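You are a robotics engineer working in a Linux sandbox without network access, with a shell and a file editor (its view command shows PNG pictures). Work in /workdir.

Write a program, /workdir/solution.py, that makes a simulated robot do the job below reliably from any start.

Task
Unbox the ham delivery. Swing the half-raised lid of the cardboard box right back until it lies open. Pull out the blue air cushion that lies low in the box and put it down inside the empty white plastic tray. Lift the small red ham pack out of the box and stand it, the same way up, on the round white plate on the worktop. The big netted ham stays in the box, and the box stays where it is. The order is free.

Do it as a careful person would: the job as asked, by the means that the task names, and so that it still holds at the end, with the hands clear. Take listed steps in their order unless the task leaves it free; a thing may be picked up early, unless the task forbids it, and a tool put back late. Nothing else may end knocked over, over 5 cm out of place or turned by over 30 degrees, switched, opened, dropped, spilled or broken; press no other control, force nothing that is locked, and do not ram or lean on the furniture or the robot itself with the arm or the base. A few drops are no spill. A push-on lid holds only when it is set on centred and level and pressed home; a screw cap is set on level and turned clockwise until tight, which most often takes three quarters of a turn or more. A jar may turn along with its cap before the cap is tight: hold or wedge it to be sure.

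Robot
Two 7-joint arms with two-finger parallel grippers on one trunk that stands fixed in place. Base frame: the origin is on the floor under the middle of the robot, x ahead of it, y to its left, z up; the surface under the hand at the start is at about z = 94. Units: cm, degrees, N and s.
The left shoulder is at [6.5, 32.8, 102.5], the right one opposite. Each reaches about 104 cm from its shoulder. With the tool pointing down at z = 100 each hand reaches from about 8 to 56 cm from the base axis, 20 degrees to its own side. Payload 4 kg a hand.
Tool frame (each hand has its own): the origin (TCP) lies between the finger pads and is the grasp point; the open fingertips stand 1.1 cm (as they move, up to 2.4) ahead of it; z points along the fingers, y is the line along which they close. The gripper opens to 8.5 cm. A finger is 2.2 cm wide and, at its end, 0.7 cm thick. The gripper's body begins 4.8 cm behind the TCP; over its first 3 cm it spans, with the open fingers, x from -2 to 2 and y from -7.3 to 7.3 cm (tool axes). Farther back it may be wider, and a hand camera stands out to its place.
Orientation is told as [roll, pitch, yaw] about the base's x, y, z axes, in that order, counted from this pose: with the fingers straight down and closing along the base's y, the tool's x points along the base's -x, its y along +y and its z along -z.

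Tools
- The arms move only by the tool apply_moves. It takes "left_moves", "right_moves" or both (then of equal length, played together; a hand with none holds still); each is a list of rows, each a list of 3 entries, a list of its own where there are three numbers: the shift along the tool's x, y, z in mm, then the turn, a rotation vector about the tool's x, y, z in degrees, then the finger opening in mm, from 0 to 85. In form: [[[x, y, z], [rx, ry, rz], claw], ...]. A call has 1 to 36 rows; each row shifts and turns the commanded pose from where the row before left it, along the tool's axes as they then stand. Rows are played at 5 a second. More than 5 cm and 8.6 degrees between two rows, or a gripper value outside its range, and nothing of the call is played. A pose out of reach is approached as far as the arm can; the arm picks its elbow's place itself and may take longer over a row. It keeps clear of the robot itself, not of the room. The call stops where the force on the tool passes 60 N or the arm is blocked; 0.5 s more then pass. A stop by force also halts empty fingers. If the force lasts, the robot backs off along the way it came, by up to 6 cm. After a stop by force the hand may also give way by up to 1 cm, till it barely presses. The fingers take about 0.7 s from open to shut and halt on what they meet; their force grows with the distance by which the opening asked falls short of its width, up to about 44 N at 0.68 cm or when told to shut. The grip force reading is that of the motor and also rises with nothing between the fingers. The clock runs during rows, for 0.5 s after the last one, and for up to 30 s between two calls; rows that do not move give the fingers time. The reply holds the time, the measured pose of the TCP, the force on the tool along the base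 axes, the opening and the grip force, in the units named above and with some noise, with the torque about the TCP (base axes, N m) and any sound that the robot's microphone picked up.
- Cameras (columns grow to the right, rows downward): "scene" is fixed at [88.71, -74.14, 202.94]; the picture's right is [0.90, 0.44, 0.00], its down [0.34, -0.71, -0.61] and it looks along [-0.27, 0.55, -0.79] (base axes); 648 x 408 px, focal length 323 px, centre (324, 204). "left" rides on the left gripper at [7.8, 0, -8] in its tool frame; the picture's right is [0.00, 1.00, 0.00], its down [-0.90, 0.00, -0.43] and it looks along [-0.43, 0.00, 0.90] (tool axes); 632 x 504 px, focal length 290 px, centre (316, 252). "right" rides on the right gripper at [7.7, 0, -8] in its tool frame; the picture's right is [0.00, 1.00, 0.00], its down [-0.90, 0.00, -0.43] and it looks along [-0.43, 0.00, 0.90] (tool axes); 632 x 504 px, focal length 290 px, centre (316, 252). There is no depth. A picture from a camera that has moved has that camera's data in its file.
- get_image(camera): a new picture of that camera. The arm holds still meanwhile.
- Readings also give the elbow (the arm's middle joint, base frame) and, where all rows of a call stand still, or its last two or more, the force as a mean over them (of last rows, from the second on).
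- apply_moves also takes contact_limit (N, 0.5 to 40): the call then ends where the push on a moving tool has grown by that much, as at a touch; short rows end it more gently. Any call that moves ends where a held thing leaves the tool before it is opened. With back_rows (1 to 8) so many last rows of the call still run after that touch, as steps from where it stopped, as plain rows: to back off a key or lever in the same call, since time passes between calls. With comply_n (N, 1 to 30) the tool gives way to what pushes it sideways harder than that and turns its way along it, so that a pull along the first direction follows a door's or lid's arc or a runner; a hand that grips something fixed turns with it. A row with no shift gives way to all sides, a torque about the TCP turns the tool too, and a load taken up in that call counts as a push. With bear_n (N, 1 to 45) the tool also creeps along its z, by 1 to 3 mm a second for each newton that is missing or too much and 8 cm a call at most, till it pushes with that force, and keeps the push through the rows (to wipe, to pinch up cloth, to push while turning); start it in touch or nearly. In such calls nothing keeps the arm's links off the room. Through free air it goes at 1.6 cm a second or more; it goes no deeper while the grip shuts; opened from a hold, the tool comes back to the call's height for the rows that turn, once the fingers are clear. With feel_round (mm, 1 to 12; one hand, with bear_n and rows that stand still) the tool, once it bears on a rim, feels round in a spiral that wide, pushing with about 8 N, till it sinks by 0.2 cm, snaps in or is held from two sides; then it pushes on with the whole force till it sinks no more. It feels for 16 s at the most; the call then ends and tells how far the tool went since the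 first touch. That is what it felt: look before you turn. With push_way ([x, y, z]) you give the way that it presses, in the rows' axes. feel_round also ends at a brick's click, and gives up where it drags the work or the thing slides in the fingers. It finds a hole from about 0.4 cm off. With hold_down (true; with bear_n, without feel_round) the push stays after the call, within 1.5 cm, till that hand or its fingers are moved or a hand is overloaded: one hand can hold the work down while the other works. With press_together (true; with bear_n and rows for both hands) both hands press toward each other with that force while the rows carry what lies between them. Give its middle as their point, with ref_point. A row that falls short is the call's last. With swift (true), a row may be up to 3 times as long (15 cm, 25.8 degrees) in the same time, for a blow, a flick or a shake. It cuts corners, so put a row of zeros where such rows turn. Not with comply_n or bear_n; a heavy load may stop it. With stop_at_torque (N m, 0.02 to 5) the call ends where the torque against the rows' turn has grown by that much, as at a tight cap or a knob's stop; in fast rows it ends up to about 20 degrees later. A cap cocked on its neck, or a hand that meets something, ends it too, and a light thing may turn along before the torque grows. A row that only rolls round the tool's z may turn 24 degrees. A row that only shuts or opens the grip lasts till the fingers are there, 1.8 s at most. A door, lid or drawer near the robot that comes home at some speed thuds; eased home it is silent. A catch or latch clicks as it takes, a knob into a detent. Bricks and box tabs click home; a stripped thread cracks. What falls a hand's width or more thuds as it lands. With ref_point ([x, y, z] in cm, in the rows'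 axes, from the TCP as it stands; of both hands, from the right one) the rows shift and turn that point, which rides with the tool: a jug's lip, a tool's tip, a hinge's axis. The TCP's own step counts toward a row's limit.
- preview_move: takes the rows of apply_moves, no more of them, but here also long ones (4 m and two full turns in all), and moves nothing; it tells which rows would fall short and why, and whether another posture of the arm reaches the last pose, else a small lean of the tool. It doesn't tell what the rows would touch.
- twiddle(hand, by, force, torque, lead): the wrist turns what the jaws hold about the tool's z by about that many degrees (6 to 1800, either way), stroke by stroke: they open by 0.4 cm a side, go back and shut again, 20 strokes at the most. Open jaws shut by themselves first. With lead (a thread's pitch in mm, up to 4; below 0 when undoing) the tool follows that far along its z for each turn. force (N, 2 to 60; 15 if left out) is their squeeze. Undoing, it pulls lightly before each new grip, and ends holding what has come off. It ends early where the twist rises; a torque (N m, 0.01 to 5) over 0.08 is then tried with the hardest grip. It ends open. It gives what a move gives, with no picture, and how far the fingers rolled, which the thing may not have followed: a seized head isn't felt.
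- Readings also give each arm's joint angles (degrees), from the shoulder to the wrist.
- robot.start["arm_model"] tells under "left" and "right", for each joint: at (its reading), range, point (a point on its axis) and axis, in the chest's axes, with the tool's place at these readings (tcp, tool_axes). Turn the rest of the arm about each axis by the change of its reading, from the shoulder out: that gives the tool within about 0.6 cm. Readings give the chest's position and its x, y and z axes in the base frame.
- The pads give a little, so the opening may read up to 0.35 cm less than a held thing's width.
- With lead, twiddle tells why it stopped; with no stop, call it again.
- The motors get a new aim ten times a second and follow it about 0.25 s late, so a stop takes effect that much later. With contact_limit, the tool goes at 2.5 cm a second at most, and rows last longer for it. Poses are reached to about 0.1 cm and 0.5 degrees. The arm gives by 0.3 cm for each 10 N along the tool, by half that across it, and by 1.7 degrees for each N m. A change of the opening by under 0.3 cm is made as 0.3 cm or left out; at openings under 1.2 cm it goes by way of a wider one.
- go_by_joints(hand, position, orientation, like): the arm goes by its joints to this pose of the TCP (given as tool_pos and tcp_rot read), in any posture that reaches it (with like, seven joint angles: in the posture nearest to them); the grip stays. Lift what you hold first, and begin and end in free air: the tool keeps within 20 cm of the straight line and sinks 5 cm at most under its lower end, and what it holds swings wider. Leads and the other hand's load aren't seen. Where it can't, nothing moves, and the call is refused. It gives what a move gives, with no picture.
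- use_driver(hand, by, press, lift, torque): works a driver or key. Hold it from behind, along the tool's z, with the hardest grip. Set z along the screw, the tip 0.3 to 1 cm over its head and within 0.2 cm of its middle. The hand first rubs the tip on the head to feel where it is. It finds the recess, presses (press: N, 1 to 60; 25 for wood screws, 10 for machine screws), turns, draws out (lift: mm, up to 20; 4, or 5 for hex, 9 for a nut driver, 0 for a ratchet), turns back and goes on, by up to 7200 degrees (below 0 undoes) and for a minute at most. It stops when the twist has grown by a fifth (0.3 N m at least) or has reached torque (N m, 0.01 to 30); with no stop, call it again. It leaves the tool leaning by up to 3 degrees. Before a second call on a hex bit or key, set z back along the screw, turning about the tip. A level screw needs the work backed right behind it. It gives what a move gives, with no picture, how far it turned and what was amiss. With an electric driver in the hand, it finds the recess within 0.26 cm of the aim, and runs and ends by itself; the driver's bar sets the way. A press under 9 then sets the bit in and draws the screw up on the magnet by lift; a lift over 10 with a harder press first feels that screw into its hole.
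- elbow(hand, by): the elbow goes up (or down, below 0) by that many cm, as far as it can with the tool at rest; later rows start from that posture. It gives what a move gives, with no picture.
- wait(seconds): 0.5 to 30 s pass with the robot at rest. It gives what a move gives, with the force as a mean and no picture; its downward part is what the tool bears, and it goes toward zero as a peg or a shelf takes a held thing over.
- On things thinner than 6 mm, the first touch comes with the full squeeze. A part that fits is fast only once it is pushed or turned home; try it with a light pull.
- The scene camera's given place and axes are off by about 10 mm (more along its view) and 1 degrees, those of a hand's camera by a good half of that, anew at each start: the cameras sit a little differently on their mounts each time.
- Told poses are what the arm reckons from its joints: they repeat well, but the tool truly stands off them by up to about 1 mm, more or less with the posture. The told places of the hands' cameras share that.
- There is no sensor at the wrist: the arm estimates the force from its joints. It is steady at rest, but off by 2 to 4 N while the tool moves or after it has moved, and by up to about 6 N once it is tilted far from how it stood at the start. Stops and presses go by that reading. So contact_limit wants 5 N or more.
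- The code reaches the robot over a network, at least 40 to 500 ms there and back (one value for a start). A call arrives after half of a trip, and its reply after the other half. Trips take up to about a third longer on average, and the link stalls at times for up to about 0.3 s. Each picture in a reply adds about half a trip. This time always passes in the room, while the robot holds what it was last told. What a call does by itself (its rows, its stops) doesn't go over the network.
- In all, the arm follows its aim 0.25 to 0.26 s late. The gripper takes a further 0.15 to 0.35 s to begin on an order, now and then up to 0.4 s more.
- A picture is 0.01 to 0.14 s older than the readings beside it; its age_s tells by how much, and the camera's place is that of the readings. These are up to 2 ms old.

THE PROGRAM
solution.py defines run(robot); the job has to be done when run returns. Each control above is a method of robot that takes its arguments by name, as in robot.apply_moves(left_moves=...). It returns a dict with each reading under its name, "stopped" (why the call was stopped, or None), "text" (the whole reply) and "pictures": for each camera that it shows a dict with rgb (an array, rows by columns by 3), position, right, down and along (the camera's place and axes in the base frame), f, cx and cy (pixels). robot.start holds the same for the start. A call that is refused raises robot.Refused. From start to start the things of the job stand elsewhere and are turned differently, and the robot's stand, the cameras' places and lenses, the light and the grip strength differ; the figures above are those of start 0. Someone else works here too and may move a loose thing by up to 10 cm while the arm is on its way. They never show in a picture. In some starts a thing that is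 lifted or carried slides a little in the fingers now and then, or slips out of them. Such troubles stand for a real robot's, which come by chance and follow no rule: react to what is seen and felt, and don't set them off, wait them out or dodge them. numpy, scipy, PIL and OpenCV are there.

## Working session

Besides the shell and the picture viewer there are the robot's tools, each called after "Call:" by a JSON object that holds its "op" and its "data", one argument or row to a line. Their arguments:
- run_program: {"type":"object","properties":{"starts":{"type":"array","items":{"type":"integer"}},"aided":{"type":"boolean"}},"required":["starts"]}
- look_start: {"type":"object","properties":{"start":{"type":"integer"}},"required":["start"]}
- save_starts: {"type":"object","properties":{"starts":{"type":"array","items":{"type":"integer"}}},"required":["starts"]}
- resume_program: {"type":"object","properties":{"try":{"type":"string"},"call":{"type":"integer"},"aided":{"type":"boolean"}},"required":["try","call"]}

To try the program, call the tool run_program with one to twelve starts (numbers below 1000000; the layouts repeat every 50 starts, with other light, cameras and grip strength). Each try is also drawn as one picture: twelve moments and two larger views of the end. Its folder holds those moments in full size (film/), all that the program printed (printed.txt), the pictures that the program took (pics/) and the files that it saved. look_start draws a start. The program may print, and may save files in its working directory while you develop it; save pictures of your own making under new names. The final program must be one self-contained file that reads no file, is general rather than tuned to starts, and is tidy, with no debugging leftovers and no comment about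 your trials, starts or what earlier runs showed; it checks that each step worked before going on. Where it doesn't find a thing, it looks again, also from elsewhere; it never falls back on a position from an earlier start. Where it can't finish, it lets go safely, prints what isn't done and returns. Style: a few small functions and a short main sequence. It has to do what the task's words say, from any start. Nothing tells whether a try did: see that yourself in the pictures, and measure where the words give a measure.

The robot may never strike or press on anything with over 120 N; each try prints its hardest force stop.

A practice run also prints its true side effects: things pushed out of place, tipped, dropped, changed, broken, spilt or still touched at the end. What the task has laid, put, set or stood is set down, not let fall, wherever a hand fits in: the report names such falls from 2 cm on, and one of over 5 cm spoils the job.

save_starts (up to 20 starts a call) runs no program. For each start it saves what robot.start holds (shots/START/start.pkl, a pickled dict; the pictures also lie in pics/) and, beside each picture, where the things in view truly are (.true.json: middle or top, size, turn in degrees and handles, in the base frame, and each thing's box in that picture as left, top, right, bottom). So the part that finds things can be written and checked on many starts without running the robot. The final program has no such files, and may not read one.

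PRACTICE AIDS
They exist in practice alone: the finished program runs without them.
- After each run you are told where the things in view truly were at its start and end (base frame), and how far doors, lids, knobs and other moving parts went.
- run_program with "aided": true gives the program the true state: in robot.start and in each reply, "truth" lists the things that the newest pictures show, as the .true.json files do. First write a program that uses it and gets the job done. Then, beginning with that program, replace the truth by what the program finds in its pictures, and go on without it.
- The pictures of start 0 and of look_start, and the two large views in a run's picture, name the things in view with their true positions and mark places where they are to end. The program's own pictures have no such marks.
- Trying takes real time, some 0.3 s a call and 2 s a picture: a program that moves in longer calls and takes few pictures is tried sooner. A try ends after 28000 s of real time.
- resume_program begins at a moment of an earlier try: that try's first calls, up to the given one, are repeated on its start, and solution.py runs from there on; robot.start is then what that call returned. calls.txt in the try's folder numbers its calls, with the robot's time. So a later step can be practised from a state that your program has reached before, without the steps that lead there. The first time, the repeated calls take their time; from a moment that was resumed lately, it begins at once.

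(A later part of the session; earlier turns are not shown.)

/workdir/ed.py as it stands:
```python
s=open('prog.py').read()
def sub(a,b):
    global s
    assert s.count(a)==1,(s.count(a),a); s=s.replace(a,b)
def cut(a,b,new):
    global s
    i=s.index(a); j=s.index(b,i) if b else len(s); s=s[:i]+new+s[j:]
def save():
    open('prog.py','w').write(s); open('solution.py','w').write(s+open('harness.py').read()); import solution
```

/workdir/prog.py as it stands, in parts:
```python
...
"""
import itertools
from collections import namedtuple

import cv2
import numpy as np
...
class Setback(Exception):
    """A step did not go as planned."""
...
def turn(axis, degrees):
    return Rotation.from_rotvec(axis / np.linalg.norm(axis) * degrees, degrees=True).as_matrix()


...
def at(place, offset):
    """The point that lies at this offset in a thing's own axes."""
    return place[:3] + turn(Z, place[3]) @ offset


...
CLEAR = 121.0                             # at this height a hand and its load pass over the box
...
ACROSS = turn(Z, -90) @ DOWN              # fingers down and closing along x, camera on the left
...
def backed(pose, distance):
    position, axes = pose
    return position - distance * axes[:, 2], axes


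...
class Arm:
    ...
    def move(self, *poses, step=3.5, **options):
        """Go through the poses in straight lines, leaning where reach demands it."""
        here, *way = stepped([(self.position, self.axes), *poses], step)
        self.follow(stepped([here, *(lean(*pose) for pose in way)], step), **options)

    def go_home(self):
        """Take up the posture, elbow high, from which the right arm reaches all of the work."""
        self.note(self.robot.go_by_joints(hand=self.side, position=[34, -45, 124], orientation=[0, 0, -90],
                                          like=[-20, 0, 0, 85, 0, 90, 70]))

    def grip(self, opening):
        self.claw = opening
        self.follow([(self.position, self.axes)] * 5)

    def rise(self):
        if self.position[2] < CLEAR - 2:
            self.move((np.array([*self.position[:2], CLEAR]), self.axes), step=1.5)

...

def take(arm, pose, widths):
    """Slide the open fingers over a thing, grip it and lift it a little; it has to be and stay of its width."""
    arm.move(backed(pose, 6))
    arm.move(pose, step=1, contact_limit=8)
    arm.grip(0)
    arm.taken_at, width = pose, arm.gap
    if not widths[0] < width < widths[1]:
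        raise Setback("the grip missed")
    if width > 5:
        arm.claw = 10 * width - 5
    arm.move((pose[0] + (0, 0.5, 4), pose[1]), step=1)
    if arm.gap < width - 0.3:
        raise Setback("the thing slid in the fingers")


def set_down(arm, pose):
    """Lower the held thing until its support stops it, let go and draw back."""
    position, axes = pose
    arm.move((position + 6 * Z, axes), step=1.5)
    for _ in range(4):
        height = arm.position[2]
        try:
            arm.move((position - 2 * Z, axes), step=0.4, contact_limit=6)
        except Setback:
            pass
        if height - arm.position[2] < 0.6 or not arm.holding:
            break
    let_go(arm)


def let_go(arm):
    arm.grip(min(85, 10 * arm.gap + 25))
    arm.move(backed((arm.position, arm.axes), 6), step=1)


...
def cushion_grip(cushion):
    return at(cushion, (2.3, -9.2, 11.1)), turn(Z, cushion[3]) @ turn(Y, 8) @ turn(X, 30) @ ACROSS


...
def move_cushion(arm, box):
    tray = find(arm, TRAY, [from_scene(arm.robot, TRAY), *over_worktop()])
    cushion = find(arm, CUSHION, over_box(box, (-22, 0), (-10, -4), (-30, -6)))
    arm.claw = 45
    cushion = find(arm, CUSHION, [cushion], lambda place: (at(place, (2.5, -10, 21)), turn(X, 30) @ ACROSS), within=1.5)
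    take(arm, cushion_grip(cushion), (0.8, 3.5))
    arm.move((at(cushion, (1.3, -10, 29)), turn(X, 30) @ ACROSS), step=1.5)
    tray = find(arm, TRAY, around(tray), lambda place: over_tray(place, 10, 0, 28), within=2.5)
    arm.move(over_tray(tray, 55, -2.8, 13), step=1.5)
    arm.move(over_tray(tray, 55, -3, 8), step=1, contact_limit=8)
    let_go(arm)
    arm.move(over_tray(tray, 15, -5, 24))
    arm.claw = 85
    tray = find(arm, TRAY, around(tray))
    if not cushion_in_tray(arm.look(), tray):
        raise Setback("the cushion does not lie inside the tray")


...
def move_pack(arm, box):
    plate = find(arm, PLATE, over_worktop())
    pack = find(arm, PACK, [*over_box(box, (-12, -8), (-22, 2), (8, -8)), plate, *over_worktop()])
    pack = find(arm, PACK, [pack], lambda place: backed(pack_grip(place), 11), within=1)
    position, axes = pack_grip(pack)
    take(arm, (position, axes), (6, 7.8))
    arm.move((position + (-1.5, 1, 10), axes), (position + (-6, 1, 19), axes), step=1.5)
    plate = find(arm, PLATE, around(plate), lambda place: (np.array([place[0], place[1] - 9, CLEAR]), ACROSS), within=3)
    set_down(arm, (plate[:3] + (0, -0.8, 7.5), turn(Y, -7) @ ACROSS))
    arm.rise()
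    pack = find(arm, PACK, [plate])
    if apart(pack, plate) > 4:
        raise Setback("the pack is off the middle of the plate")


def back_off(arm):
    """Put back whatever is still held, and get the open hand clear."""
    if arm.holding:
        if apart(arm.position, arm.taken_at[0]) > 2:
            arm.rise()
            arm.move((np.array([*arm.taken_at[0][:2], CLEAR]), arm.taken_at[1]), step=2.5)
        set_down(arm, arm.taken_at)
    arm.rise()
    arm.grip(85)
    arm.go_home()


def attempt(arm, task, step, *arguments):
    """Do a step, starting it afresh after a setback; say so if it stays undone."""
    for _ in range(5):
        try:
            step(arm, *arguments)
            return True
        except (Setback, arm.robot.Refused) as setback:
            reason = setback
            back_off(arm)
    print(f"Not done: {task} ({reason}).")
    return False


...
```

```bash
cd /workdir && for s in 109 110 112; do echo == $s; sed -n '/ham pack/,$p' runs/028_start$s/log.txt | sed 's/ q=\[.*\]//' | grep -v 'plate\|SETBACK stopped' | cut -c1-135 | sed -n 3,14p; done; grep -h 'grip 0 gap=[56]' -A1 runs/0{18,19,20,21,25,26,27,28}_*/log.txt | grep -c grip;  for r in runs/0{18,19,20,21,25}_*; do echo -n "$(basename $r | cut -c5-):$(grep -o 'grip 0 gap=[0-9.]*' $r/log.txt | head -1 | cut -d= -f2) "; done
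```

```text
== 109
   FIT #12 ham pack [76.56, -18.38, 94.65, -0.46] s=0.41 guess=[76.7, -18.7, 94.3, 0.7] 0.5s 
t=93.7 r p=[75.4, -18.5, 107.4] e=0.1 r=[14.0, 2.0, -90.0] F=[-0.3, -1.3, 2.0] gap=8.52 
t=96.8 r p=[76.4, -18.5, 101.5] e=0.1 r=[10.0, 0.0, -91.0] F=[0.7, -1.2, 1.0] gap=8.52 
t=98.9 grip 0 gap=6.96 F=[2.3, -0.5, 3.2]
t=100.8 r p=[76.3, -17.9, 107.5] e=2.0 r=[16.0, 2.0, -90.0] F=[-4.0, -0.7, 18.0] gap=1.2 !! stopped in row 4 (right hand): the held thi
t=101.8 r p=[76.3, -18.0, 108.0] e=0.6 r=[15.0, 2.0, -90.0] F=[-0.3, 5.3, 21.3] gap=0.0 
t=103.2 r p=[76.3, -18.1, 108.0] e=8.5 r=[15.0, 2.0, -90.0] F=[-0.1, 0.0, 2.1] gap=0.0 !! stopped in row 4 (right hand): the force on t
t=105.1 grip 25.0 gap=2.49 F=[0.5, -1.0, 0.4]
t=107.8 r p=[74.8, -18.2, 113.7] e=0.1 r=[18.0, 3.0, -90.0] F=[2.4, -1.1, 0.0] gap=2.49 
t=109.6 r p=[74.8, -18.3, 120.9] e=0.1 r=[27.0, 5.0, -89.0] F=[1.9, -1.7, -1.4] gap=2.49 
t=111.9 grip 85 gap=8.52 F=[1.8, -1.5, -1.8]
t=115.4 home right
== 110
   FIT #12 ham pack [71.96, -28.44, 94.7, 0.95] s=0.48 guess=[72.1, -28.7, 94.8, -0.4] 0.3s 
t=102.4 r p=[71.0, -28.5, 107.6] e=0.1 r=[7.0, -0.0, -89.0] F=[1.3, -0.3, 2.3] gap=8.5 
t=105.7 r p=[71.9, -28.6, 101.6] e=0.1 r=[7.0, 0.0, -89.0] F=[0.5, 0.6, 3.3] gap=8.5 
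t=108.0 grip 0 gap=6.94 F=[0.5, 0.4, 3.2]
t=110.7 r p=[71.7, -27.7, 106.9] e=1.4 r=[8.0, 0.0, -89.0] F=[-2.4, 1.5, 6.8] gap=3.51 !! stopped in row 4 (right hand): the held thing
t=112.5 r p=[71.9, -28.9, 108.1] e=0.6 r=[7.0, -0.0, -90.0] F=[0.1, 0.0, 3.1] gap=0.0 !! stopped in row 1 (right hand): the held thing 
PRINT The job is not finished: stopped in row 1 (right hand): the held thing left the tool; the commanded pose is now the measured one.
== 112
   FIT #13 ham pack [71.64, -13.37, 94.39, 0.07] s=0.40 guess=[71.4, -13.5, 94.7, 1.6] 0.4s 
t=95.3 r p=[70.9, -13.5, 107.3] e=0.2 r=[8.0, 0.0, -90.0] F=[0.6, -0.2, 0.0] gap=8.51 
t=98.6 r p=[71.4, -13.4, 101.2] e=0.1 r=[7.0, -0.0, -90.0] F=[0.9, 0.5, 1.1] gap=8.51 
t=100.8 grip 0 gap=6.92 F=[1.0, 0.0, 2.7]
t=102.4 r p=[71.5, -12.9, 105.0] e=0.3 r=[8.0, 0.0, -90.0] F=[0.4, 0.4, -4.7] gap=6.92 
t=105.7 r p=[65.4, -12.5, 120.4] e=0.2 r=[16.0, 3.0, -90.0] F=[1.0, 0.4, -4.5] gap=6.92 
t=109.3 r p=[36.3, -6.9, 120.8] e=0.2 r=[0.0, 0.0, -90.0] F=[1.7, 0.1, -4.1] gap=6.88 
t=112.9 r p=[36.4, 1.3, 107.5] e=0.1 r=[7.0, -0.0, -90.0] F=[0.3, 0.6, -3.9] gap=6.88 
t=117.0 r p=[36.4, 1.3, 101.9] e=2.4 r=[7.0, -0.0, -90.0] F=[0.0, -1.7, -2.3] gap=6.88 !! stopped in row 17 (right hand): the force on 
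t=118.4 r p=[36.4, 1.3, 101.9] e=2.4 r=[7.0, -0.0, -90.0] F=[0.2, -1.6, -2.5] gap=6.88 !! stopped in row 3 (right hand): the force on t
t=120.4 grip 85 gap=8.47 F=[0.5, -1.2, 0.2]
t=122.6 r p=[35.6, 1.2, 107.9] e=0.1 r=[7.0, -0.0, -90.0] F=[1.0, 0.3, -2.2] gap=8.47 
26
start50: start51: start52: start53: start54: start55: start56: start57: start58: start59: start60: start61: start62: start63: start64: start65: start66: start67: start68: start58:1.88 start6:1.95 start106:1.88 start107:1.89 start108:1.76 start109:1.8 start110:1.79 start111:1.88 start112:1.79 start113: start114:1.95 start115:1.83 start116:1.75 start117:1.96 
```

```bash
cd /workdir && python - <<'E'
from ed import *
sub('''    if width > 5:
        arm.claw = 10 * width - 5
''','')
sub('''    arm.grip(0)
    arm.taken_at''','''    arm.grip(max(0, 10 * widths[0] + 2) if widths[0] > 5 else 0)
    arm.taken_at''')
sub('(6, 7.8))','(6.1, 7.8))')
sub('if not widths[0] < width < widths[1]:','if not (arm.holding and widths[0] < width < widths[1]):')
save()
E
sed -i 's/gap={g(.finger_gap.)} q=/gap={g('"'"'finger_gap'"'"')} gf={g('"'"'finger_force'"'"')} q=/' harness.py; cat prog.py harness.py > solution.py; grep -c gf= solution.py
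```

```text
1
```

Call:
{"op": "run_program", "data": {
  "starts": [108,109,110,112]
}}

```text
start 108: the program ran to its end; ended at 128 s after 55 calls; force stops 0; side effects: none; picture: runs/029_start108/film.png
truly, at the start (base frame, cm): box lid middle [86.8, -8.4, 123.2], turned to 70.6 degrees (shut 0.0, open 197.0); small ham pack middle [76.8, -28.6, 100.0], turned 90.0 degrees; side plate middle [43.5, -20.0, 95.0], turned 90.0 degrees; short air cushion middle [60.0, -18.5, 100.1]; cutlery tray middle [56.3, -55.0, 96.0], turned -160.0 degrees; far side flap middle [54.8, -13.7, 120.8], turned to 19.5 degrees (shut 0.0, open 80.0); far tuck tab middle [53.8, -20.8, 139.3], turned to 24.0 degrees (shut 0.0, open 80.0)
truly, at the end (base frame, cm): box lid middle [86.8, 11.6, 103.6], turned to 198.3 degrees (shut 0.0, open 197.0); small ham pack middle [43.9, -20.3, 100.2], turned 89.0 degrees; side plate middle [43.5, -20.0, 95.0], turned 90.0 degrees; short air cushion middle [59.6, -52.0, 97.5]; cutlery tray middle [56.3, -55.0, 96.0], turned -160.0 degrees; far tuck tab middle [53.8, 31.8, 103.7], turned to 24.0 degrees (shut 0.0, open 80.0); far side flap middle [54.8, 13.0, 109.3], turned to 19.5 degrees (shut 0.0, open 80.0)
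truly, parts that move: box lid turns from 0 (shut) to 197 (open) degrees: 70.6 at the start, 70.6 to 198.3 on the way, 198.3 at the end; far side flap turns from 0 (shut) to 80 (open) degrees: 19.5 at the start, 19.5 to 19.5 on the way, 19.5 at the end; far tuck tab turns from 0 (shut) to 80 (open) degrees: 24 at the start, 24 to 24 on the way, 24 at the end; front flap turns from 90 (shut) to 21 (open) degrees: 22 at the start, 22 to 22 on the way, 22 at the end

start 109: the program ran to its end; ended at 123 s after 53 calls; force stops 0; side effects: none; picture: runs/029_start109/film.png
truly, at the start (base frame, cm): box lid middle [86.8, 1.6, 123.2], turned to 70.6 degrees (shut 0.0, open 197.0); small ham pack middle [76.8, -18.6, 100.0], turned 90.0 degrees; side plate middle [39.9, -5.9, 95.0], turned -95.0 degrees; short air cushion middle [60.0, -8.5, 100.1]; cutlery tray middle [54.6, -41.2, 96.0], turned 172.0 degrees; far side flap middle [54.8, -3.7, 120.8], turned to 19.5 degrees (shut 0.0, open 80.0); far tuck tab middle [53.8, -10.8, 139.3], turned to 24.0 degrees (shut 0.0, open 80.0)
truly, at the end (base frame, cm): box lid middle [86.8, 21.6, 103.6], turned to 198.3 degrees (shut 0.0, open 197.0); small ham pack middle [40.6, -8.1, 100.2], turned 86.0 degrees; side plate middle [39.9, -5.9, 95.0], turned -95.0 degrees; short air cushion middle [59.3, -39.4, 97.4]; cutlery tray middle [54.6, -41.2, 96.0], turned 172.0 degrees; far tuck tab middle [53.8, 41.8, 103.7], turned to 24.0 degrees (shut 0.0, open 80.0); far side flap middle [54.8, 23.0, 109.3], turned to 19.5 degrees (shut 0.0, open 80.0)
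truly, parts that move: box lid turns from 0 (shut) to 197 (open) degrees: 70.6 at the start, 70.6 to 198.3 on the way, 198.3 at the end; far side flap turns from 0 (shut) to 80 (open) degrees: 19.5 at the start, 19.5 to 19.5 on the way, 19.5 at the end; far tuck tab turns from 0 (shut) to 80 (open) degrees: 24 at the start, 24 to 24 on the way, 24 at the end; front flap turns from 90 (shut) to 21 (open) degrees: 22 at the start, 22 to 22 on the way, 22 at the end

start 110: the program ran to its end; ended at 137 s after 53 calls; force stops 0; side effects: none; picture: runs/029_start110/film.png
truly, at the start (base frame, cm): box lid middle [81.8, -8.4, 123.2], turned to 70.6 degrees (shut 0.0, open 197.0); small ham pack middle [71.8, -28.6, 100.0], turned 90.0 degrees; side plate middle [35.1, -9.1, 95.0], turned -81.0 degrees; short air cushion middle [55.0, -18.5, 100.1]; cutlery tray middle [46.2, -51.4, 96.0], turned -4.0 degrees; far side flap middle [49.8, -13.7, 120.8], turned to 19.5 degrees (shut 0.0, open 80.0); far tuck tab middle [48.8, -20.8, 139.3], turned to 24.0 degrees (shut 0.0, open 80.0)
truly, at the end (base frame, cm): box lid middle [81.8, 11.6, 103.6], turned to 198.3 degrees (shut 0.0, open 197.0); small ham pack middle [36.0, -9.9, 100.2], turned 87.0 degrees; side plate middle [35.1, -9.1, 95.0], turned -81.0 degrees; short air cushion middle [50.7, -49.3, 97.4]; cutlery tray middle [46.2, -51.4, 96.0], turned -4.0 degrees; far tuck tab middle [48.8, 31.8, 103.7], turned to 24.0 degrees (shut 0.0, open 80.0); far side flap middle [49.8, 13.0, 109.3], turned to 19.5 degrees (shut 0.0, open 80.0)
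truly, parts that move: box lid turns from 0 (shut) to 197 (open) degrees: 70.6 at the start, 70.6 to 198.3 on the way, 198.3 at the end; far side flap turns from 0 (shut) to 80 (open) degrees: 19.5 at the start, 19.5 to 19.5 on the way, 19.5 at the end; far tuck tab turns from 0 (shut) to 80 (open) degrees: 24 at the start, 24 to 24 on the way, 24 at the end; front flap turns from 90 (shut) to 21 (open) degrees: 22 at the start, 22 to 22 on the way, 22 at the end

start 112: the program ran to its end; ended at 126 s after 55 calls; force stops 0; side effects: none; picture: runs/029_start112/film.png
truly, at the start (base frame, cm): box lid middle [81.8, 6.6, 123.2], turned to 70.6 degrees (shut 0.0, open 197.0); small ham pack middle [71.8, -13.6, 100.0], turned 90.0 degrees; side plate middle [36.3, 1.7, 95.0], turned -1.0 degrees; short air cushion middle [55.0, -3.5, 100.1]; cutlery tray middle [58.5, -37.5, 96.0], turned 179.0 degrees; far side flap middle [49.8, 1.3, 120.8], turned to 19.5 degrees (shut 0.0, open 80.0); far tuck tab middle [48.8, -5.8, 139.3], turned to 24.0 degrees (shut 0.0, open 80.0)
truly, at the end (base frame, cm): box lid middle [81.8, 26.6, 103.6], turned to 198.3 degrees (shut 0.0, open 197.0); small ham pack middle [36.6, 0.5, 100.2], turned 86.0 degrees; side plate middle [36.3, 1.7, 95.0], turned -1.0 degrees; short air cushion middle [62.9, -35.4, 97.4]; cutlery tray middle [58.5, -37.5, 96.0], turned 179.0 degrees; far tuck tab middle [48.8, 46.8, 103.7], turned to 24.0 degrees (shut 0.0, open 80.0); far side flap middle [49.8, 28.0, 109.3], turned to 19.5 degrees (shut 0.0, open 80.0)
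truly, parts that move: box lid turns from 0 (shut) to 197 (open) degrees: 70.6 at the start, 70.6 to 198.3 on the way, 198.3 at the end; far side flap turns from 0 (shut) to 80 (open) degrees: 19.5 at the start, 19.5 to 19.5 on the way, 19.5 at the end; far tuck tab turns from 0 (shut) to 80 (open) degrees: 24 at the start, 24 to 24 on the way, 24 at the end; front flap turns from 90 (shut) to 21 (open) degrees: 22 at the start, 22 to 22 on the way, 22 at the end
```

```bash
cd /workdir && for s in 108 109 110 112; do echo == $s; sed -n '/grip 63/,$p' runs/029_start$s/log.txt | grep '^t=' | sed -E 's/ q=\[.*//; s/ e=.* F=/ F=/' | head -6; done; grep -m2 -A1 'grip 0' runs/029_start109/log.txt | cut -c1-130
```

```text
== 108
t=102.7 grip 63.0 gap=6.91 F=[-1.1, -0.3, 1.3]
t=104.3 r p=[76.5, -28.0, 105.4] F=[-0.4, -0.3, -5.5] gap=6.91 gf=24.8
t=107.7 r p=[70.5, -27.5, 120.6] F=[0.0, 0.2, -4.2] gap=6.91 gf=24.0
t=110.7 r p=[43.1, -28.5, 120.9] F=[0.6, 0.9, -4.1] gap=6.91 gf=24.3
t=114.3 r p=[43.9, -20.3, 107.5] F=[-1.0, -0.1, -4.0] gap=6.91 gf=25.0
t=118.1 r p=[44.0, -20.3, 102.0] F=[-0.2, -0.4, -3.0] gap=6.91 gf=24.5
== 109
t=98.2 grip 63.0 gap=6.99 F=[-0.1, -1.4, 1.8]
t=100.0 r p=[76.5, -18.1, 105.4] F=[1.7, -3.0, -4.6] gap=6.99 gf=23.9
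t=103.1 r p=[70.4, -17.4, 120.7] F=[1.4, -0.7, -3.8] gap=6.93 gf=24.0
t=106.4 r p=[40.0, -14.8, 120.9] F=[1.9, -0.2, -3.7] gap=6.93 gf=22.9
t=109.8 r p=[40.1, -6.6, 107.5] F=[1.5, -1.7, -4.0] gap=6.93 gf=23.1
t=113.2 r p=[40.2, -6.6, 103.3] F=[1.0, -0.7, -1.3] gap=6.84 gf=21.3
== 110
t=110.0 grip 63.0 gap=6.94 F=[1.1, -0.5, 2.1]
t=111.8 r p=[71.9, -28.1, 105.5] F=[0.2, 0.1, -1.5] gap=6.94 gf=29.1
t=115.2 r p=[65.8, -27.6, 120.6] F=[-0.2, -0.7, -3.7] gap=6.94 gf=29.9
t=118.7 r p=[35.8, -17.6, 121.0] F=[0.8, 0.7, -2.7] gap=6.9 gf=22.8
t=122.5 r p=[35.9, -9.6, 107.5] F=[0.4, 0.5, -1.9] gap=6.9 gf=22.8
t=126.7 r p=[35.9, -9.6, 102.0] F=[-0.5, 0.3, -1.4] gap=6.9 gf=22.4
== 112
t=99.6 grip 63.0 gap=6.92 F=[1.7, -0.2, 2.1]
t=101.3 r p=[71.6, -13.1, 105.2] F=[1.2, -0.3, -4.3] gap=6.92 gf=20.0
t=104.5 r p=[65.5, -12.6, 120.2] F=[0.9, -0.1, -4.9] gap=6.92 gf=19.6
t=107.8 r p=[36.3, -7.1, 120.9] F=[1.7, -0.1, -4.9] gap=6.92 gf=19.2
t=111.5 r p=[36.3, 1.2, 107.6] F=[0.4, 0.1, -3.3] gap=6.92 gf=19.0
t=115.6 r p=[36.5, 1.2, 102.0] F=[0.9, -1.1, -1.4] gap=6.92 gf=19.3
t=54.8 grip 0 gap=1.8 F=[0.1, -1.5, 1.1]
t=56.5 r p=[62.0, -17.1, 109.5] e=0.1 r=[-9.0, 30.0, -94.0] F=[1.7, -0.6, 1.5] gap=1.8 gf=40.0 q=[-8, 45, -25, 42, -14, 98, 76] 
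```

```bash
cd /workdir && python - <<'E'
from ed import *
sub('import itertools\nfrom collections import namedtuple\n','import itertools\nfrom collections import namedtuple\nfrom contextlib import suppress\n')
cut('def take(arm','def set_down','''def take(arm, pose, opening, *way_up):
    """Slide the open fingers over a thing, close them to the opening and lift it; it has to stay in the grip."""
    arm.move(backed(pose, 6))
    arm.move(pose, step=1, contact_limit=8)
    arm.grip(opening)
    arm.taken_at, width = pose, arm.gap
    if not arm.holding or 10 * width > opening + 30:
        raise Setback("the grip missed")
    arm.move(*way_up, step=1.5)
    if not arm.holding or arm.gap < width - 0.3:
        raise Setback("the thing slid in the fingers")


''')
sub('''        try:
            arm.move((position - 2 * Z, axes), step=0.4, contact_limit=6)
        except Setback:
            pass
''','''        with suppress(Setback):
            arm.move((position - 2 * Z, axes), step=0.4, contact_limit=6)
''')
sub('''            break
    let_go(arm)
''','''            break
''')
sub('"""Lower the held thing until its support stops it, let go and draw back."""','"""Lower the held thing until its support stops it."""')
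sub('''    take(arm, cushion_grip(cushion), (0.8, 3.5))
    arm.move((at(cushion, (1.3, -10, 29)), turn(X, 30) @ ACROSS), step=1.5)
''','''    take(arm, cushion_grip(cushion), 0, (at(cushion, (1.3, -10, 29)), turn(X, 30) @ ACROSS))
''')
sub('''    take(arm, (position, axes), (6.1, 7.8))
    arm.move((position + (-1.5, 1, 10), axes), (position + (-6, 1, 19), axes), step=1.5)
''','''    take(arm, (position, axes), 62, (position + (-1.5, 1, 10), axes), (position + (-6, 1, 19), axes))
''')
sub('''turn(Y, -7) @ ACROSS))
    arm.rise()''','''turn(Y, -7) @ ACROSS))
    let_go(arm)
    arm.rise()''')
cut('def back_off','def attempt','''def back_off(arm):
    """Put back whatever is still held, and get the open hand clear."""
    with suppress(Setback):
        if arm.holding and np.linalg.norm(arm.position - arm.taken_at[0]) > 1:
            arm.rise()
            arm.move((np.array([*arm.taken_at[0][:2], CLEAR]), arm.taken_at[1]), step=2.5)
            set_down(arm, arm.taken_at)
    with suppress(Setback):
        let_go(arm)
    arm.rise()
    arm.grip(85)
    arm.go_home()


''')
save()
E
```

```text
(no output)
```

Call:
{"op": "run_program", "data": {
  "starts": [150,151,152,153,154,155,156,157,158,159,160,161]
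}}

```text
start 150: the program ran to its end; ended at 112 s after 53 calls; force stops 0; side effects: none; picture: runs/030_start150/film.png
truly, at the start (base frame, cm): box lid middle [81.8, 6.6, 123.2], turned to 70.6 degrees (shut 0.0, open 197.0); small ham pack middle [71.8, -13.6, 100.0], turned 90.0 degrees; side plate middle [37.0, -2.5, 95.0], turned 91.0 degrees; short air cushion middle [55.0, -3.5, 100.1]; cutlery tray middle [55.3, -43.7, 96.0], turned 7.0 degrees; far side flap middle [49.8, 1.3, 120.8], turned to 19.5 degrees (shut 0.0, open 80.0); far tuck tab middle [48.8, -5.8, 139.3], turned to 24.0 degrees (shut 0.0, open 80.0)
truly, at the end (base frame, cm): box lid middle [81.8, 26.6, 103.6], turned to 198.3 degrees (shut 0.0, open 197.0); small ham pack middle [37.6, -2.9, 100.2], turned 88.0 degrees; side plate middle [37.0, -2.5, 95.0], turned 91.0 degrees; short air cushion middle [58.7, -40.7, 97.6]; cutlery tray middle [55.3, -43.7, 96.0], turned 7.0 degrees; far tuck tab middle [48.8, 46.8, 103.7], turned to 24.0 degrees (shut 0.0, open 80.0); far side flap middle [49.8, 28.0, 109.3], turned to 19.5 degrees (shut 0.0, open 80.0)
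truly, parts that move: box lid turns from 0 (shut) to 197 (open) degrees: 70.6 at the start, 70.6 to 198.3 on the way, 198.3 at the end; far side flap turns from 0 (shut) to 80 (open) degrees: 19.5 at the start, 19.5 to 19.5 on the way, 19.5 at the end; far tuck tab turns from 0 (shut) to 80 (open) degrees: 24 at the start, 24 to 24 on the way, 24 at the end; front flap turns from 90 (shut) to 21 (open) degrees: 22 at the start, 22 to 22 on the way, 22 at the end

start 151: the program ran to its end; ended at 144 s after 53 calls; force stops 0; side effects: none; picture: runs/030_start151/film.png
truly, at the start (base frame, cm): box lid middle [86.8, -3.4, 123.2], turned to 70.6 degrees (shut 0.0, open 197.0); small ham pack middle [76.8, -23.6, 100.0], turned 90.0 degrees; side plate middle [40.0, -18.2, 95.0], turned 90.0 degrees; short air cushion middle [60.0, -13.5, 100.1]; cutlery tray middle [61.0, -47.0, 96.0], turned -180.0 degrees; far side flap middle [54.8, -8.7, 120.8], turned to 19.5 degrees (shut 0.0, open 80.0); far tuck tab middle [53.8, -15.8, 139.3], turned to 24.0 degrees (shut 0.0, open 80.0)
truly, at the end (base frame, cm): box lid middle [86.8, 16.6, 103.6], turned to 198.3 degrees (shut 0.0, open 197.0); small ham pack middle [40.8, -18.7, 100.2], turned 90.0 degrees; side plate middle [40.0, -18.2, 95.0], turned 90.0 degrees; short air cushion middle [65.5, -45.4, 97.3]; cutlery tray middle [61.0, -47.0, 96.0], turned -180.0 degrees; far tuck tab middle [53.8, 36.8, 103.7], turned to 24.0 degrees (shut 0.0, open 80.0); far side flap middle [54.8, 18.0, 109.3], turned to 19.5 degrees (shut 0.0, open 80.0)
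truly, parts that move: box lid turns from 0 (shut) to 197 (open) degrees: 70.6 at the start, 70.6 to 198.3 on the way, 198.3 at the end; far side flap turns from 0 (shut) to 80 (open) degrees: 19.5 at the start, 19.5 to 19.5 on the way, 19.5 at the end; far tuck tab turns from 0 (shut) to 80 (open) degrees: 24 at the start, 24 to 24 on the way, 24 at the end; front flap turns from 90 (shut) to 21 (open) degrees: 22 at the start, 22 to 22 on the way, 22 at the end

start 152: the program ran to its end; ended at 129 s after 51 calls; force stops 0; side effects: none; picture: runs/030_start152/film.png
truly, at the start (base frame, cm): box lid middle [81.8, -3.4, 123.2], turned to 70.6 degrees (shut 0.0, open 197.0); small ham pack middle [71.8, -23.6, 100.0], turned 90.0 degrees; side plate middle [38.5, -15.0, 95.0], turned 90.0 degrees; short air cushion middle [55.0, -13.5, 100.1]; cutlery tray middle [44.8, -48.3, 96.0], turned 162.0 degrees; far side flap middle [49.8, -8.7, 120.8], turned to 19.5 degrees (shut 0.0, open 80.0); far tuck tab middle [48.8, -15.8, 139.3], turned to 24.0 degrees (shut 0.0, open 80.0)
truly, at the end (base frame, cm): box lid middle [81.8, 16.6, 103.6], turned to 198.3 degrees (shut 0.0, open 197.0); small ham pack middle [38.3, -16.4, 100.2], turned 84.0 degrees; side plate middle [38.5, -15.0, 95.0], turned 90.0 degrees; short air cushion middle [49.8, -47.3, 97.4]; cutlery tray middle [44.8, -48.3, 96.0], turned 162.0 degrees; far tuck tab middle [48.8, 36.8, 103.7], turned to 24.0 degrees (shut 0.0, open 80.0); far side flap middle [49.8, 18.0, 109.3], turned to 19.5 degrees (shut 0.0, open 80.0)
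truly, parts that move: box lid turns from 0 (shut) to 197 (open) degrees: 70.6 at the start, 70.6 to 198.3 on the way, 198.3 at the end; far side flap turns from 0 (shut) to 80 (open) degrees: 19.5 at the start, 19.5 to 19.5 on the way, 19.5 at the end; far tuck tab turns from 0 (shut) to 80 (open) degrees: 24 at the start, 24 to 24 on the way, 24 at the end; front flap turns from 90 (shut) to 21 (open) degrees: 22 at the start, 22 to 22 on the way, 22 at the end

start 153: the program ran to its end; ended at 126 s after 53 calls; force stops 0; side effects: none; picture: runs/030_start153/film.png
truly, at the start (base frame, cm): box lid middle [81.8, 6.6, 123.2], turned to 70.6 degrees (shut 0.0, open 197.0); small ham pack middle [71.8, -13.6, 100.0], turned 90.0 degrees; side plate middle [37.4, -16.7, 95.0], turned -177.0 degrees; short air cushion middle [55.0, -3.5, 100.1]; cutlery tray middle [57.1, -44.4, 96.0], turned 4.0 degrees; far side flap middle [49.8, 1.3, 120.8], turned to 19.5 degrees (shut 0.0, open 80.0); far tuck tab middle [48.8, -5.8, 139.3], turned to 24.0 degrees (shut 0.0, open 80.0)
truly, at the end (base frame, cm): box lid middle [81.8, 26.6, 103.6], turned to 198.3 degrees (shut 0.0, open 197.0); small ham pack middle [37.9, -17.3, 100.2], turned 88.0 degrees; side plate middle [37.4, -16.7, 95.0], turned -177.0 degrees; short air cushion middle [61.3, -41.4, 97.3]; cutlery tray middle [57.1, -44.4, 96.0], turned 4.0 degrees; far tuck tab middle [48.8, 46.8, 103.7], turned to 24.0 degrees (shut 0.0, open 80.0); far side flap middle [49.8, 28.0, 109.3], turned to 19.5 degrees (shut 0.0, open 80.0)
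truly, parts that move: box lid turns from 0 (shut) to 197 (open) degrees: 70.6 at the start, 70.6 to 198.3 on the way, 198.3 at the end; far side flap turns from 0 (shut) to 80 (open) degrees: 19.5 at the start, 19.5 to 19.5 on the way, 19.5 at the end; far tuck tab turns from 0 (shut) to 80 (open) degrees: 24 at the start, 24 to 24 on the way, 24 at the end; front flap turns from 90 (shut) to 21 (open) degrees: 22 at the start, 22 to 22 on the way, 22 at the end

start 154: the program ran to its end; ended at 117 s after 51 calls; force stops 0; side effects: none; picture: runs/030_start154/film.png
truly, at the start (base frame, cm): box lid middle [81.8, -3.4, 123.2], turned to 70.6 degrees (shut 0.0, open 197.0); small ham pack middle [71.8, -23.6, 100.0], turned 90.0 degrees; side plate middle [38.5, -15.0, 95.0], turned 90.0 degrees; short air cushion middle [55.0, -13.5, 100.1]; cutlery tray middle [50.1, -54.1, 96.0], turned -177.0 degrees; far side flap middle [49.8, -8.7, 120.8], turned to 19.5 degrees (shut 0.0, open 80.0); far tuck tab middle [48.8, -15.8, 139.3], turned to 24.0 degrees (shut 0.0, open 80.0)
truly, at the end (base frame, cm): box lid middle [81.8, 16.6, 103.6], turned to 198.3 degrees (shut 0.0, open 197.0); small ham pack middle [39.0, -15.4, 100.2], turned 90.0 degrees; side plate middle [38.5, -15.0, 95.0], turned 90.0 degrees; short air cushion middle [53.9, -51.3, 97.5]; cutlery tray middle [50.1, -54.1, 96.0], turned -177.0 degrees; far tuck tab middle [48.8, 36.8, 103.7], turned to 24.0 degrees (shut 0.0, open 80.0); far side flap middle [49.8, 18.0, 109.3], turned to 19.5 degrees (shut 0.0, open 80.0)
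truly, parts that move: box lid turns from 0 (shut) to 197 (open) degrees: 70.6 at the start, 70.6 to 198.3 on the way, 198.3 at the end; far side flap turns from 0 (shut) to 80 (open) degrees: 19.5 at the start, 19.5 to 19.5 on the way, 19.5 at the end; far tuck tab turns from 0 (shut) to 80 (open) degrees: 24 at the start, 24 to 24 on the way, 24 at the end; front flap turns from 90 (shut) to 21 (open) degrees: 22 at the start, 22 to 22 on the way, 22 at the end

start 155: the program ran to its end; ended at 225 s after 122 calls; force stops 0; side effects: ham tip tipped; ham tip was dropped, not set down; small ham pack was let fall 5 cm into its place; picture: runs/030_start155/film.png
truly, at the start (base frame, cm): box lid middle [81.8, -3.4, 123.2], turned to 70.6 degrees (shut 0.0, open 197.0); small ham pack middle [71.8, -23.6, 100.0], turned 90.0 degrees; side plate middle [34.6, -21.0, 95.0], turned -96.0 degrees; short air cushion middle [55.0, -13.5, 100.1]; cutlery tray middle [48.7, -52.2, 96.0], turned -173.0 degrees; far side flap middle [49.8, -8.7, 120.8], turned to 19.5 degrees (shut 0.0, open 80.0); far tuck tab middle [48.8, -15.8, 139.3], turned to 24.0 degrees (shut 0.0, open 80.0)
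truly, at the end (base frame, cm): box lid middle [81.8, 16.7, 103.6], turned to 198.2 degrees (shut 0.0, open 197.0); small ham pack middle [72.1, -19.0, 97.9], turned 166.0 degrees; side plate middle [34.6, -21.0, 95.0], turned -96.0 degrees; short air cushion middle [52.8, -49.6, 97.4]; cutlery tray middle [48.7, -52.2, 96.0], turned -173.0 degrees; far tuck tab middle [48.8, 36.8, 103.7], turned to 24.1 degrees (shut 0.0, open 80.0); far side flap middle [49.8, 18.0, 109.3], turned to 19.6 degrees (shut 0.0, open 80.0)
truly, parts that move: box lid turns from 0 (shut) to 197 (open) degrees: 70.6 at the start, 70.6 to 198.3 on the way, 198.2 at the end; far side flap turns from 0 (shut) to 80 (open) degrees: 19.5 at the start, 19.5 to 19.6 on the way, 19.6 at the end; far tuck tab turns from 0 (shut) to 80 (open) degrees: 24 at the start, 24 to 24.1 on the way, 24.1 at the end; front flap turns from 90 (shut) to 21 (open) degrees: 22 at the start, 22 to 22 on the way, 22 at the end
Not done: standing the ham pack on the plate (stopped in row 7 (right hand): the force on the tool changed by as much as was asked; the commanded pose now lies on the row's line, as far along as the tool got).

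start 156: the program ran to its end; ended at 114 s after 53 calls; force stops 0; side effects: none; picture: runs/030_start156/film.png
truly, at the start (base frame, cm): box lid middle [81.8, -8.4, 123.2], turned to 70.6 degrees (shut 0.0, open 197.0); small ham pack middle [71.8, -28.6, 100.0], turned 90.0 degrees; side plate middle [38.5, -20.0, 95.0], turned 90.0 degrees; short air cushion middle [55.0, -18.5, 100.1]; cutlery tray middle [58.1, -49.9, 96.0], turned -5.0 degrees; far side flap middle [49.8, -13.7, 120.8], turned to 19.5 degrees (shut 0.0, open 80.0); far tuck tab middle [48.8, -20.8, 139.3], turned to 24.0 degrees (shut 0.0, open 80.0)
truly, at the end (base frame, cm): box lid middle [81.8, 11.6, 103.6], turned to 198.3 degrees (shut 0.0, open 197.0); small ham pack middle [38.9, -21.0, 100.2], turned 86.0 degrees; side plate middle [38.5, -20.0, 95.0], turned 90.0 degrees; short air cushion middle [62.8, -47.4, 97.3]; cutlery tray middle [58.1, -49.9, 96.0], turned -5.0 degrees; far tuck tab middle [48.8, 31.8, 103.7], turned to 24.0 degrees (shut 0.0, open 80.0); far side flap middle [49.8, 13.0, 109.3], turned to 19.5 degrees (shut 0.0, open 80.0)
truly, parts that move: box lid turns from 0 (shut) to 197 (open) degrees: 70.6 at the start, 70.6 to 198.3 on the way, 198.3 at the end; far side flap turns from 0 (shut) to 80 (open) degrees: 19.5 at the start, 19.5 to 19.5 on the way, 19.5 at the end; far tuck tab turns from 0 (shut) to 80 (open) degrees: 24 at the start, 24 to 24 on the way, 24 at the end; front flap turns from 90 (shut) to 21 (open) degrees: 22 at the start, 22 to 22 on the way, 22 at the end

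start 157: the program ran to its end; ended at 130 s after 51 calls; force stops 0; side effects: none; picture: runs/030_start157/film.png
truly, at the start (base frame, cm): box lid middle [81.8, -3.4, 123.2], turned to 70.6 degrees (shut 0.0, open 197.0); small ham pack middle [71.8, -23.6, 100.0], turned 90.0 degrees; side plate middle [36.0, -12.4, 95.0], turned -179.0 degrees; short air cushion middle [55.0, -13.5, 100.1]; cutlery tray middle [55.1, -54.2, 96.0], turned -178.0 degrees; far side flap middle [49.8, -8.7, 120.8], turned to 19.5 degrees (shut 0.0, open 80.0); far tuck tab middle [48.8, -15.8, 139.3], turned to 24.0 degrees (shut 0.0, open 80.0)
truly, at the end (base frame, cm): box lid middle [81.8, 16.6, 103.6], turned to 198.3 degrees (shut 0.0, open 197.0); small ham pack middle [36.5, -13.3, 100.2], turned 91.0 degrees; side plate middle [36.0, -12.4, 95.0], turned -179.0 degrees; short air cushion middle [59.4, -51.4, 97.4]; cutlery tray middle [55.1, -54.2, 96.0], turned -178.0 degrees; far tuck tab middle [48.8, 36.8, 103.7], turned to 24.0 degrees (shut 0.0, open 80.0); far side flap middle [49.8, 18.0, 109.3], turned to 19.5 degrees (shut 0.0, open 80.0)
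truly, parts that move: box lid turns from 0 (shut) to 197 (open) degrees: 70.6 at the start, 70.6 to 198.3 on the way, 198.3 at the end; far side flap turns from 0 (shut) to 80 (open) degrees: 19.5 at the start, 19.5 to 19.5 on the way, 19.5 at the end; far tuck tab turns from 0 (shut) to 80 (open) degrees: 24 at the start, 24 to 24 on the way, 24 at the end; front flap turns from 90 (shut) to 21 (open) degrees: 22 at the start, 22 to 22 on the way, 22 at the end

start 158: the program ran to its end; ended at 114 s after 53 calls; force stops 0; side effects: none; picture: runs/030_start158/film.png
truly, at the start (base frame, cm): box lid middle [86.8, -8.4, 123.2], turned to 70.6 degrees (shut 0.0, open 197.0); small ham pack middle [76.8, -28.6, 100.0], turned 90.0 degrees; side plate middle [43.5, -20.0, 95.0], turned 90.0 degrees; short air cushion middle [60.0, -18.5, 100.1]; cutlery tray middle [56.3, -55.0, 96.0], turned -160.0 degrees; far side flap middle [54.8, -13.7, 120.8], turned to 19.5 degrees (shut 0.0, open 80.0); far tuck tab middle [53.8, -20.8, 139.3], turned to 24.0 degrees (shut 0.0, open 80.0)
truly, at the end (base frame, cm): box lid middle [86.8, 11.6, 103.6], turned to 198.3 degrees (shut 0.0, open 197.0); small ham pack middle [44.1, -20.7, 100.2], turned 90.0 degrees; side plate middle [43.5, -20.0, 95.0], turned 90.0 degrees; short air cushion middle [59.8, -52.3, 97.5]; cutlery tray middle [56.3, -55.0, 96.0], turned -160.0 degrees; far tuck tab middle [53.8, 31.8, 103.7], turned to 24.0 degrees (shut 0.0, open 80.0); far side flap middle [54.8, 13.0, 109.3], turned to 19.5 degrees (shut 0.0, open 80.0)
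truly, parts that move: box lid turns from 0 (shut) to 197 (open) degrees: 70.6 at the start, 70.6 to 198.3 on the way, 198.3 at the end; far side flap turns from 0 (shut) to 80 (open) degrees: 19.5 at the start, 19.5 to 19.5 on the way, 19.5 at the end; far tuck tab turns from 0 (shut) to 80 (open) degrees: 24 at the start, 24 to 24 on the way, 24 at the end; front flap turns from 90 (shut) to 21 (open) degrees: 22 at the start, 22 to 22 on the way, 22 at the end

start 159: the program ran to its end; ended at 117 s after 53 calls; force stops 0; side effects: none; picture: runs/030_start159/film.png
truly, at the start (base frame, cm): box lid middle [86.8, 1.6, 123.2], turned to 70.6 degrees (shut 0.0, open 197.0); small ham pack middle [76.8, -18.6, 100.0], turned 90.0 degrees; side plate middle [39.9, -5.9, 95.0], turned -95.0 degrees; short air cushion middle [60.0, -8.5, 100.1]; cutlery tray middle [54.6, -41.2, 96.0], turned 172.0 degrees; far side flap middle [54.8, -3.7, 120.8], turned to 19.5 degrees (shut 0.0, open 80.0); far tuck tab middle [53.8, -10.8, 139.3], turned to 24.0 degrees (shut 0.0, open 80.0)
truly, at the end (base frame, cm): box lid middle [86.8, 21.6, 103.6], turned to 198.3 degrees (shut 0.0, open 197.0); small ham pack middle [40.4, -6.7, 100.2], turned 90.0 degrees; side plate middle [39.9, -5.9, 95.0], turned -95.0 degrees; short air cushion middle [59.3, -40.0, 97.3]; cutlery tray middle [54.6, -41.2, 96.0], turned 172.0 degrees; far tuck tab middle [53.8, 41.8, 103.7], turned to 24.0 degrees (shut 0.0, open 80.0); far side flap middle [54.8, 23.0, 109.3], turned to 19.5 degrees (shut 0.0, open 80.0)
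truly, parts that move: box lid turns from 0 (shut) to 197 (open) degrees: 70.6 at the start, 70.6 to 198.3 on the way, 198.3 at the end; far side flap turns from 0 (shut) to 80 (open) degrees: 19.5 at the start, 19.5 to 19.5 on the way, 19.5 at the end; far tuck tab turns from 0 (shut) to 80 (open) degrees: 24 at the start, 24 to 24 on the way, 24 at the end; front flap turns from 90 (shut) to 21 (open) degrees: 22 at the start, 22 to 22 on the way, 22 at the end

start 160: the program ran to its end; ended at 126 s after 51 calls; force stops 0; side effects: none; picture: runs/030_start160/film.png
truly, at the start (base frame, cm): box lid middle [81.8, -8.4, 123.2], turned to 70.6 degrees (shut 0.0, open 197.0); small ham pack middle [71.8, -28.6, 100.0], turned 90.0 degrees; side plate middle [35.1, -9.1, 95.0], turned -81.0 degrees; short air cushion middle [55.0, -18.5, 100.1]; cutlery tray middle [46.2, -51.4, 96.0], turned -4.0 degrees; far side flap middle [49.8, -13.7, 120.8], turned to 19.5 degrees (shut 0.0, open 80.0); far tuck tab middle [48.8, -20.8, 139.3], turned to 24.0 degrees (shut 0.0, open 80.0)
truly, at the end (base frame, cm): box lid middle [81.8, 11.6, 103.6], turned to 198.3 degrees (shut 0.0, open 197.0); small ham pack middle [35.2, -9.7, 100.2], turned 89.0 degrees; side plate middle [35.1, -9.1, 95.0], turned -81.0 degrees; short air cushion middle [50.8, -48.8, 97.4]; cutlery tray middle [46.2, -51.4, 96.0], turned -4.0 degrees; far tuck tab middle [48.8, 31.8, 103.7], turned to 24.0 degrees (shut 0.0, open 80.0); far side flap middle [49.8, 13.0, 109.3], turned to 19.5 degrees (shut 0.0, open 80.0)
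truly, parts that move: box lid turns from 0 (shut) to 197 (open) degrees: 70.6 at the start, 70.6 to 198.3 on the way, 198.3 at the end; far side flap turns from 0 (shut) to 80 (open) degrees: 19.5 at the start, 19.5 to 19.5 on the way, 19.5 at the end; far tuck tab turns from 0 (shut) to 80 (open) degrees: 24 at the start, 24 to 24 on the way, 24 at the end; front flap turns from 90 (shut) to 21 (open) degrees: 22 at the start, 22 to 22 on the way, 22 at the end

start 161: the program ran to its end; ended at 119 s after 51 calls; force stops 0; side effects: none; picture: runs/030_start161/film.png
truly, at the start (base frame, cm): box lid middle [81.8, 1.6, 123.2], turned to 70.6 degrees (shut 0.0, open 197.0); small ham pack middle [71.8, -18.6, 100.0], turned 90.0 degrees; side plate middle [35.8, -12.2, 95.0], turned 85.0 degrees; short air cushion middle [55.0, -8.5, 100.1]; cutlery tray middle [56.0, -42.0, 96.0], turned -180.0 degrees; far side flap middle [49.8, -3.7, 120.8], turned to 19.5 degrees (shut 0.0, open 80.0); far tuck tab middle [48.8, -10.8, 139.3], turned to 24.0 degrees (shut 0.0, open 80.0)
truly, at the end (base frame, cm): box lid middle [81.8, 21.6, 103.6], turned to 198.3 degrees (shut 0.0, open 197.0); small ham pack middle [36.3, -13.0, 100.2], turned 90.0 degrees; side plate middle [35.8, -12.2, 95.0], turned 85.0 degrees; short air cushion middle [60.5, -40.0, 97.3]; cutlery tray middle [56.0, -42.0, 96.0], turned -180.0 degrees; far tuck tab middle [48.8, 41.8, 103.7], turned to 24.0 degrees (shut 0.0, open 80.0); far side flap middle [49.8, 23.0, 109.3], turned to 19.5 degrees (shut 0.0, open 80.0)
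truly, parts that move: box lid turns from 0 (shut) to 197 (open) degrees: 70.6 at the start, 70.6 to 198.3 on the way, 198.3 at the end; far side flap turns from 0 (shut) to 80 (open) degrees: 19.5 at the start, 19.5 to 19.5 on the way, 19.5 at the end; far tuck tab turns from 0 (shut) to 80 (open) degrees: 24 at the start, 24 to 24 on the way, 24 at the end; front flap turns from 90 (shut) to 21 (open) degrees: 22 at the start, 22 to 22 on the way, 22 at the end
```

```bash
cd /workdir && for s in 155; do echo == $s; sed -n '/grip 62/,$p' runs/030_start$s/log.txt | grep -v 'SETBACK stopped' | sed -E 's/ q=\[[^]]*\]//' | cut -c1-160 | head -12; done; for r in runs/030_*; do echo -n "$(basename $r | cut -c10-): cush gf $(grep -A1 -m1 'grip 0' $r/log.txt | grep -o 'gf=[0-9.]*') | "; sed -n '/grip 62/,$p' $r/log.txt | grep '^t=' | head -6 | grep -oE 'gap=[0-9.]+( gf=[0-9.]+)?' | sed 's/gap=//; s/ gf=/\//' | tr '\n' ' '; echo; done
```

```text
== 155
t=91.5 grip 62 gap=6.92 F=[1.8, -0.5, -0.8]
t=93.3 r p=[70.3, -22.6, 109.9] e=11.4 r=[7.0, -0.0, -89.0] F=[1.9, -0.6, -0.4] gap=6.16 gf=0.1 !! stopped in row 7 (right hand): the held thing left the tool; 
t=95.0 grip 85 gap=8.51 F=[1.7, -0.3, -0.9]
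t=97.6 r p=[69.6, -22.6, 115.8] e=0.1 r=[12.0, 0.0, -89.0] F=[2.9, -0.1, -0.5] gap=8.51 gf=0.0 
t=99.0 r p=[69.5, -22.6, 121.0] e=0.1 r=[19.0, 1.0, -89.0] F=[0.7, 1.0, 0.6] gap=8.51 gf=0.0 
t=100.4 grip 85 gap=8.51 F=[1.2, 0.4, 1.0]
t=103.5 home right
t=107.4 r p=[40.0, -14.2, 124.7] e=0.1 r=[0.0, 10.0, -90.0] F=[1.3, 0.6, -0.6] gap=8.51 gf=0.0 
   FIT #14 plate [34.98, -20.66, 94.0, 0.0] s=0.47 guess=[40.0, -10.0, 94.0, 0.0] 0.1s 
t=109.9 r p=[35.0, -24.8, 124.7] e=0.0 r=[-0.0, 10.0, -90.0] F=[0.6, -0.6, 0.6] gap=8.51 gf=0.1 
   FIT #15 plate [35.08, -20.53, 94.0, 0.0] s=0.46 guess=[35.0, -20.7, 94.0, 0.0] 0.1s 
t=113.1 r p=[63.6, -28.0, 124.1] e=0.2 r=[12.0, 12.0, -87.0] F=[1.9, 0.1, 0.5] gap=8.51 gf=0.1 
150: cush gf gf=29.2 | 6.93 6.93/18.1 6.93/17.6 6.93/17.7 6.93/17.7 6.93/17.5 
151: cush gf gf=23.6 | 6.96 6.96/22.6 6.96/22.7 6.96/22.1 6.92/22.7 6.92/22.8 
152: cush gf gf=44.3 | 6.92 6.88/39.4 6.88/39.2 6.88/39.2 6.88/39.1 6.88/39.3 
153: cush gf gf=44.1 | 6.9 6.9/25.9 6.9/26.0 6.9/26.2 6.9/26.1 6.9/25.8 
154: cush gf gf=33.1 | 6.96 6.96/24.2 6.96/24.3 6.96/23.7 6.96/23.6 6.96/24.1 
155: cush gf gf=31.0 | 6.92 6.16/0.1 8.51 8.51/0.0 8.51/0.0 8.51 
156: cush gf gf=35.9 | 6.91 6.91/28.1 6.88/21.3 6.88/21.6 6.88/21.7 6.88/21.9 
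157: cush gf gf=42.1 | 6.97 6.97/32.5 6.97/32.5 6.97/32.9 6.97/32.8 6.97/32.5 
158: cush gf gf=25.1 | 6.9 6.9/19.8 6.9/19.6 6.9/19.7 6.9/19.5 6.9/19.8 
159: cush gf gf=30.4 | 7.0 7.0/30.6 7.0/30.5 7.0/30.2 6.95/29.8 6.95/28.8 
160: cush gf gf=34.2 | 6.93 6.93/34.4 6.93/34.0 6.93/33.9 6.93/33.6 6.93/34.1 
161: cush gf gf=27.8 | 6.96 6.96/27.4 6.96/27.6 6.96/27.4 6.96/27.4 6.96/27.7 
```

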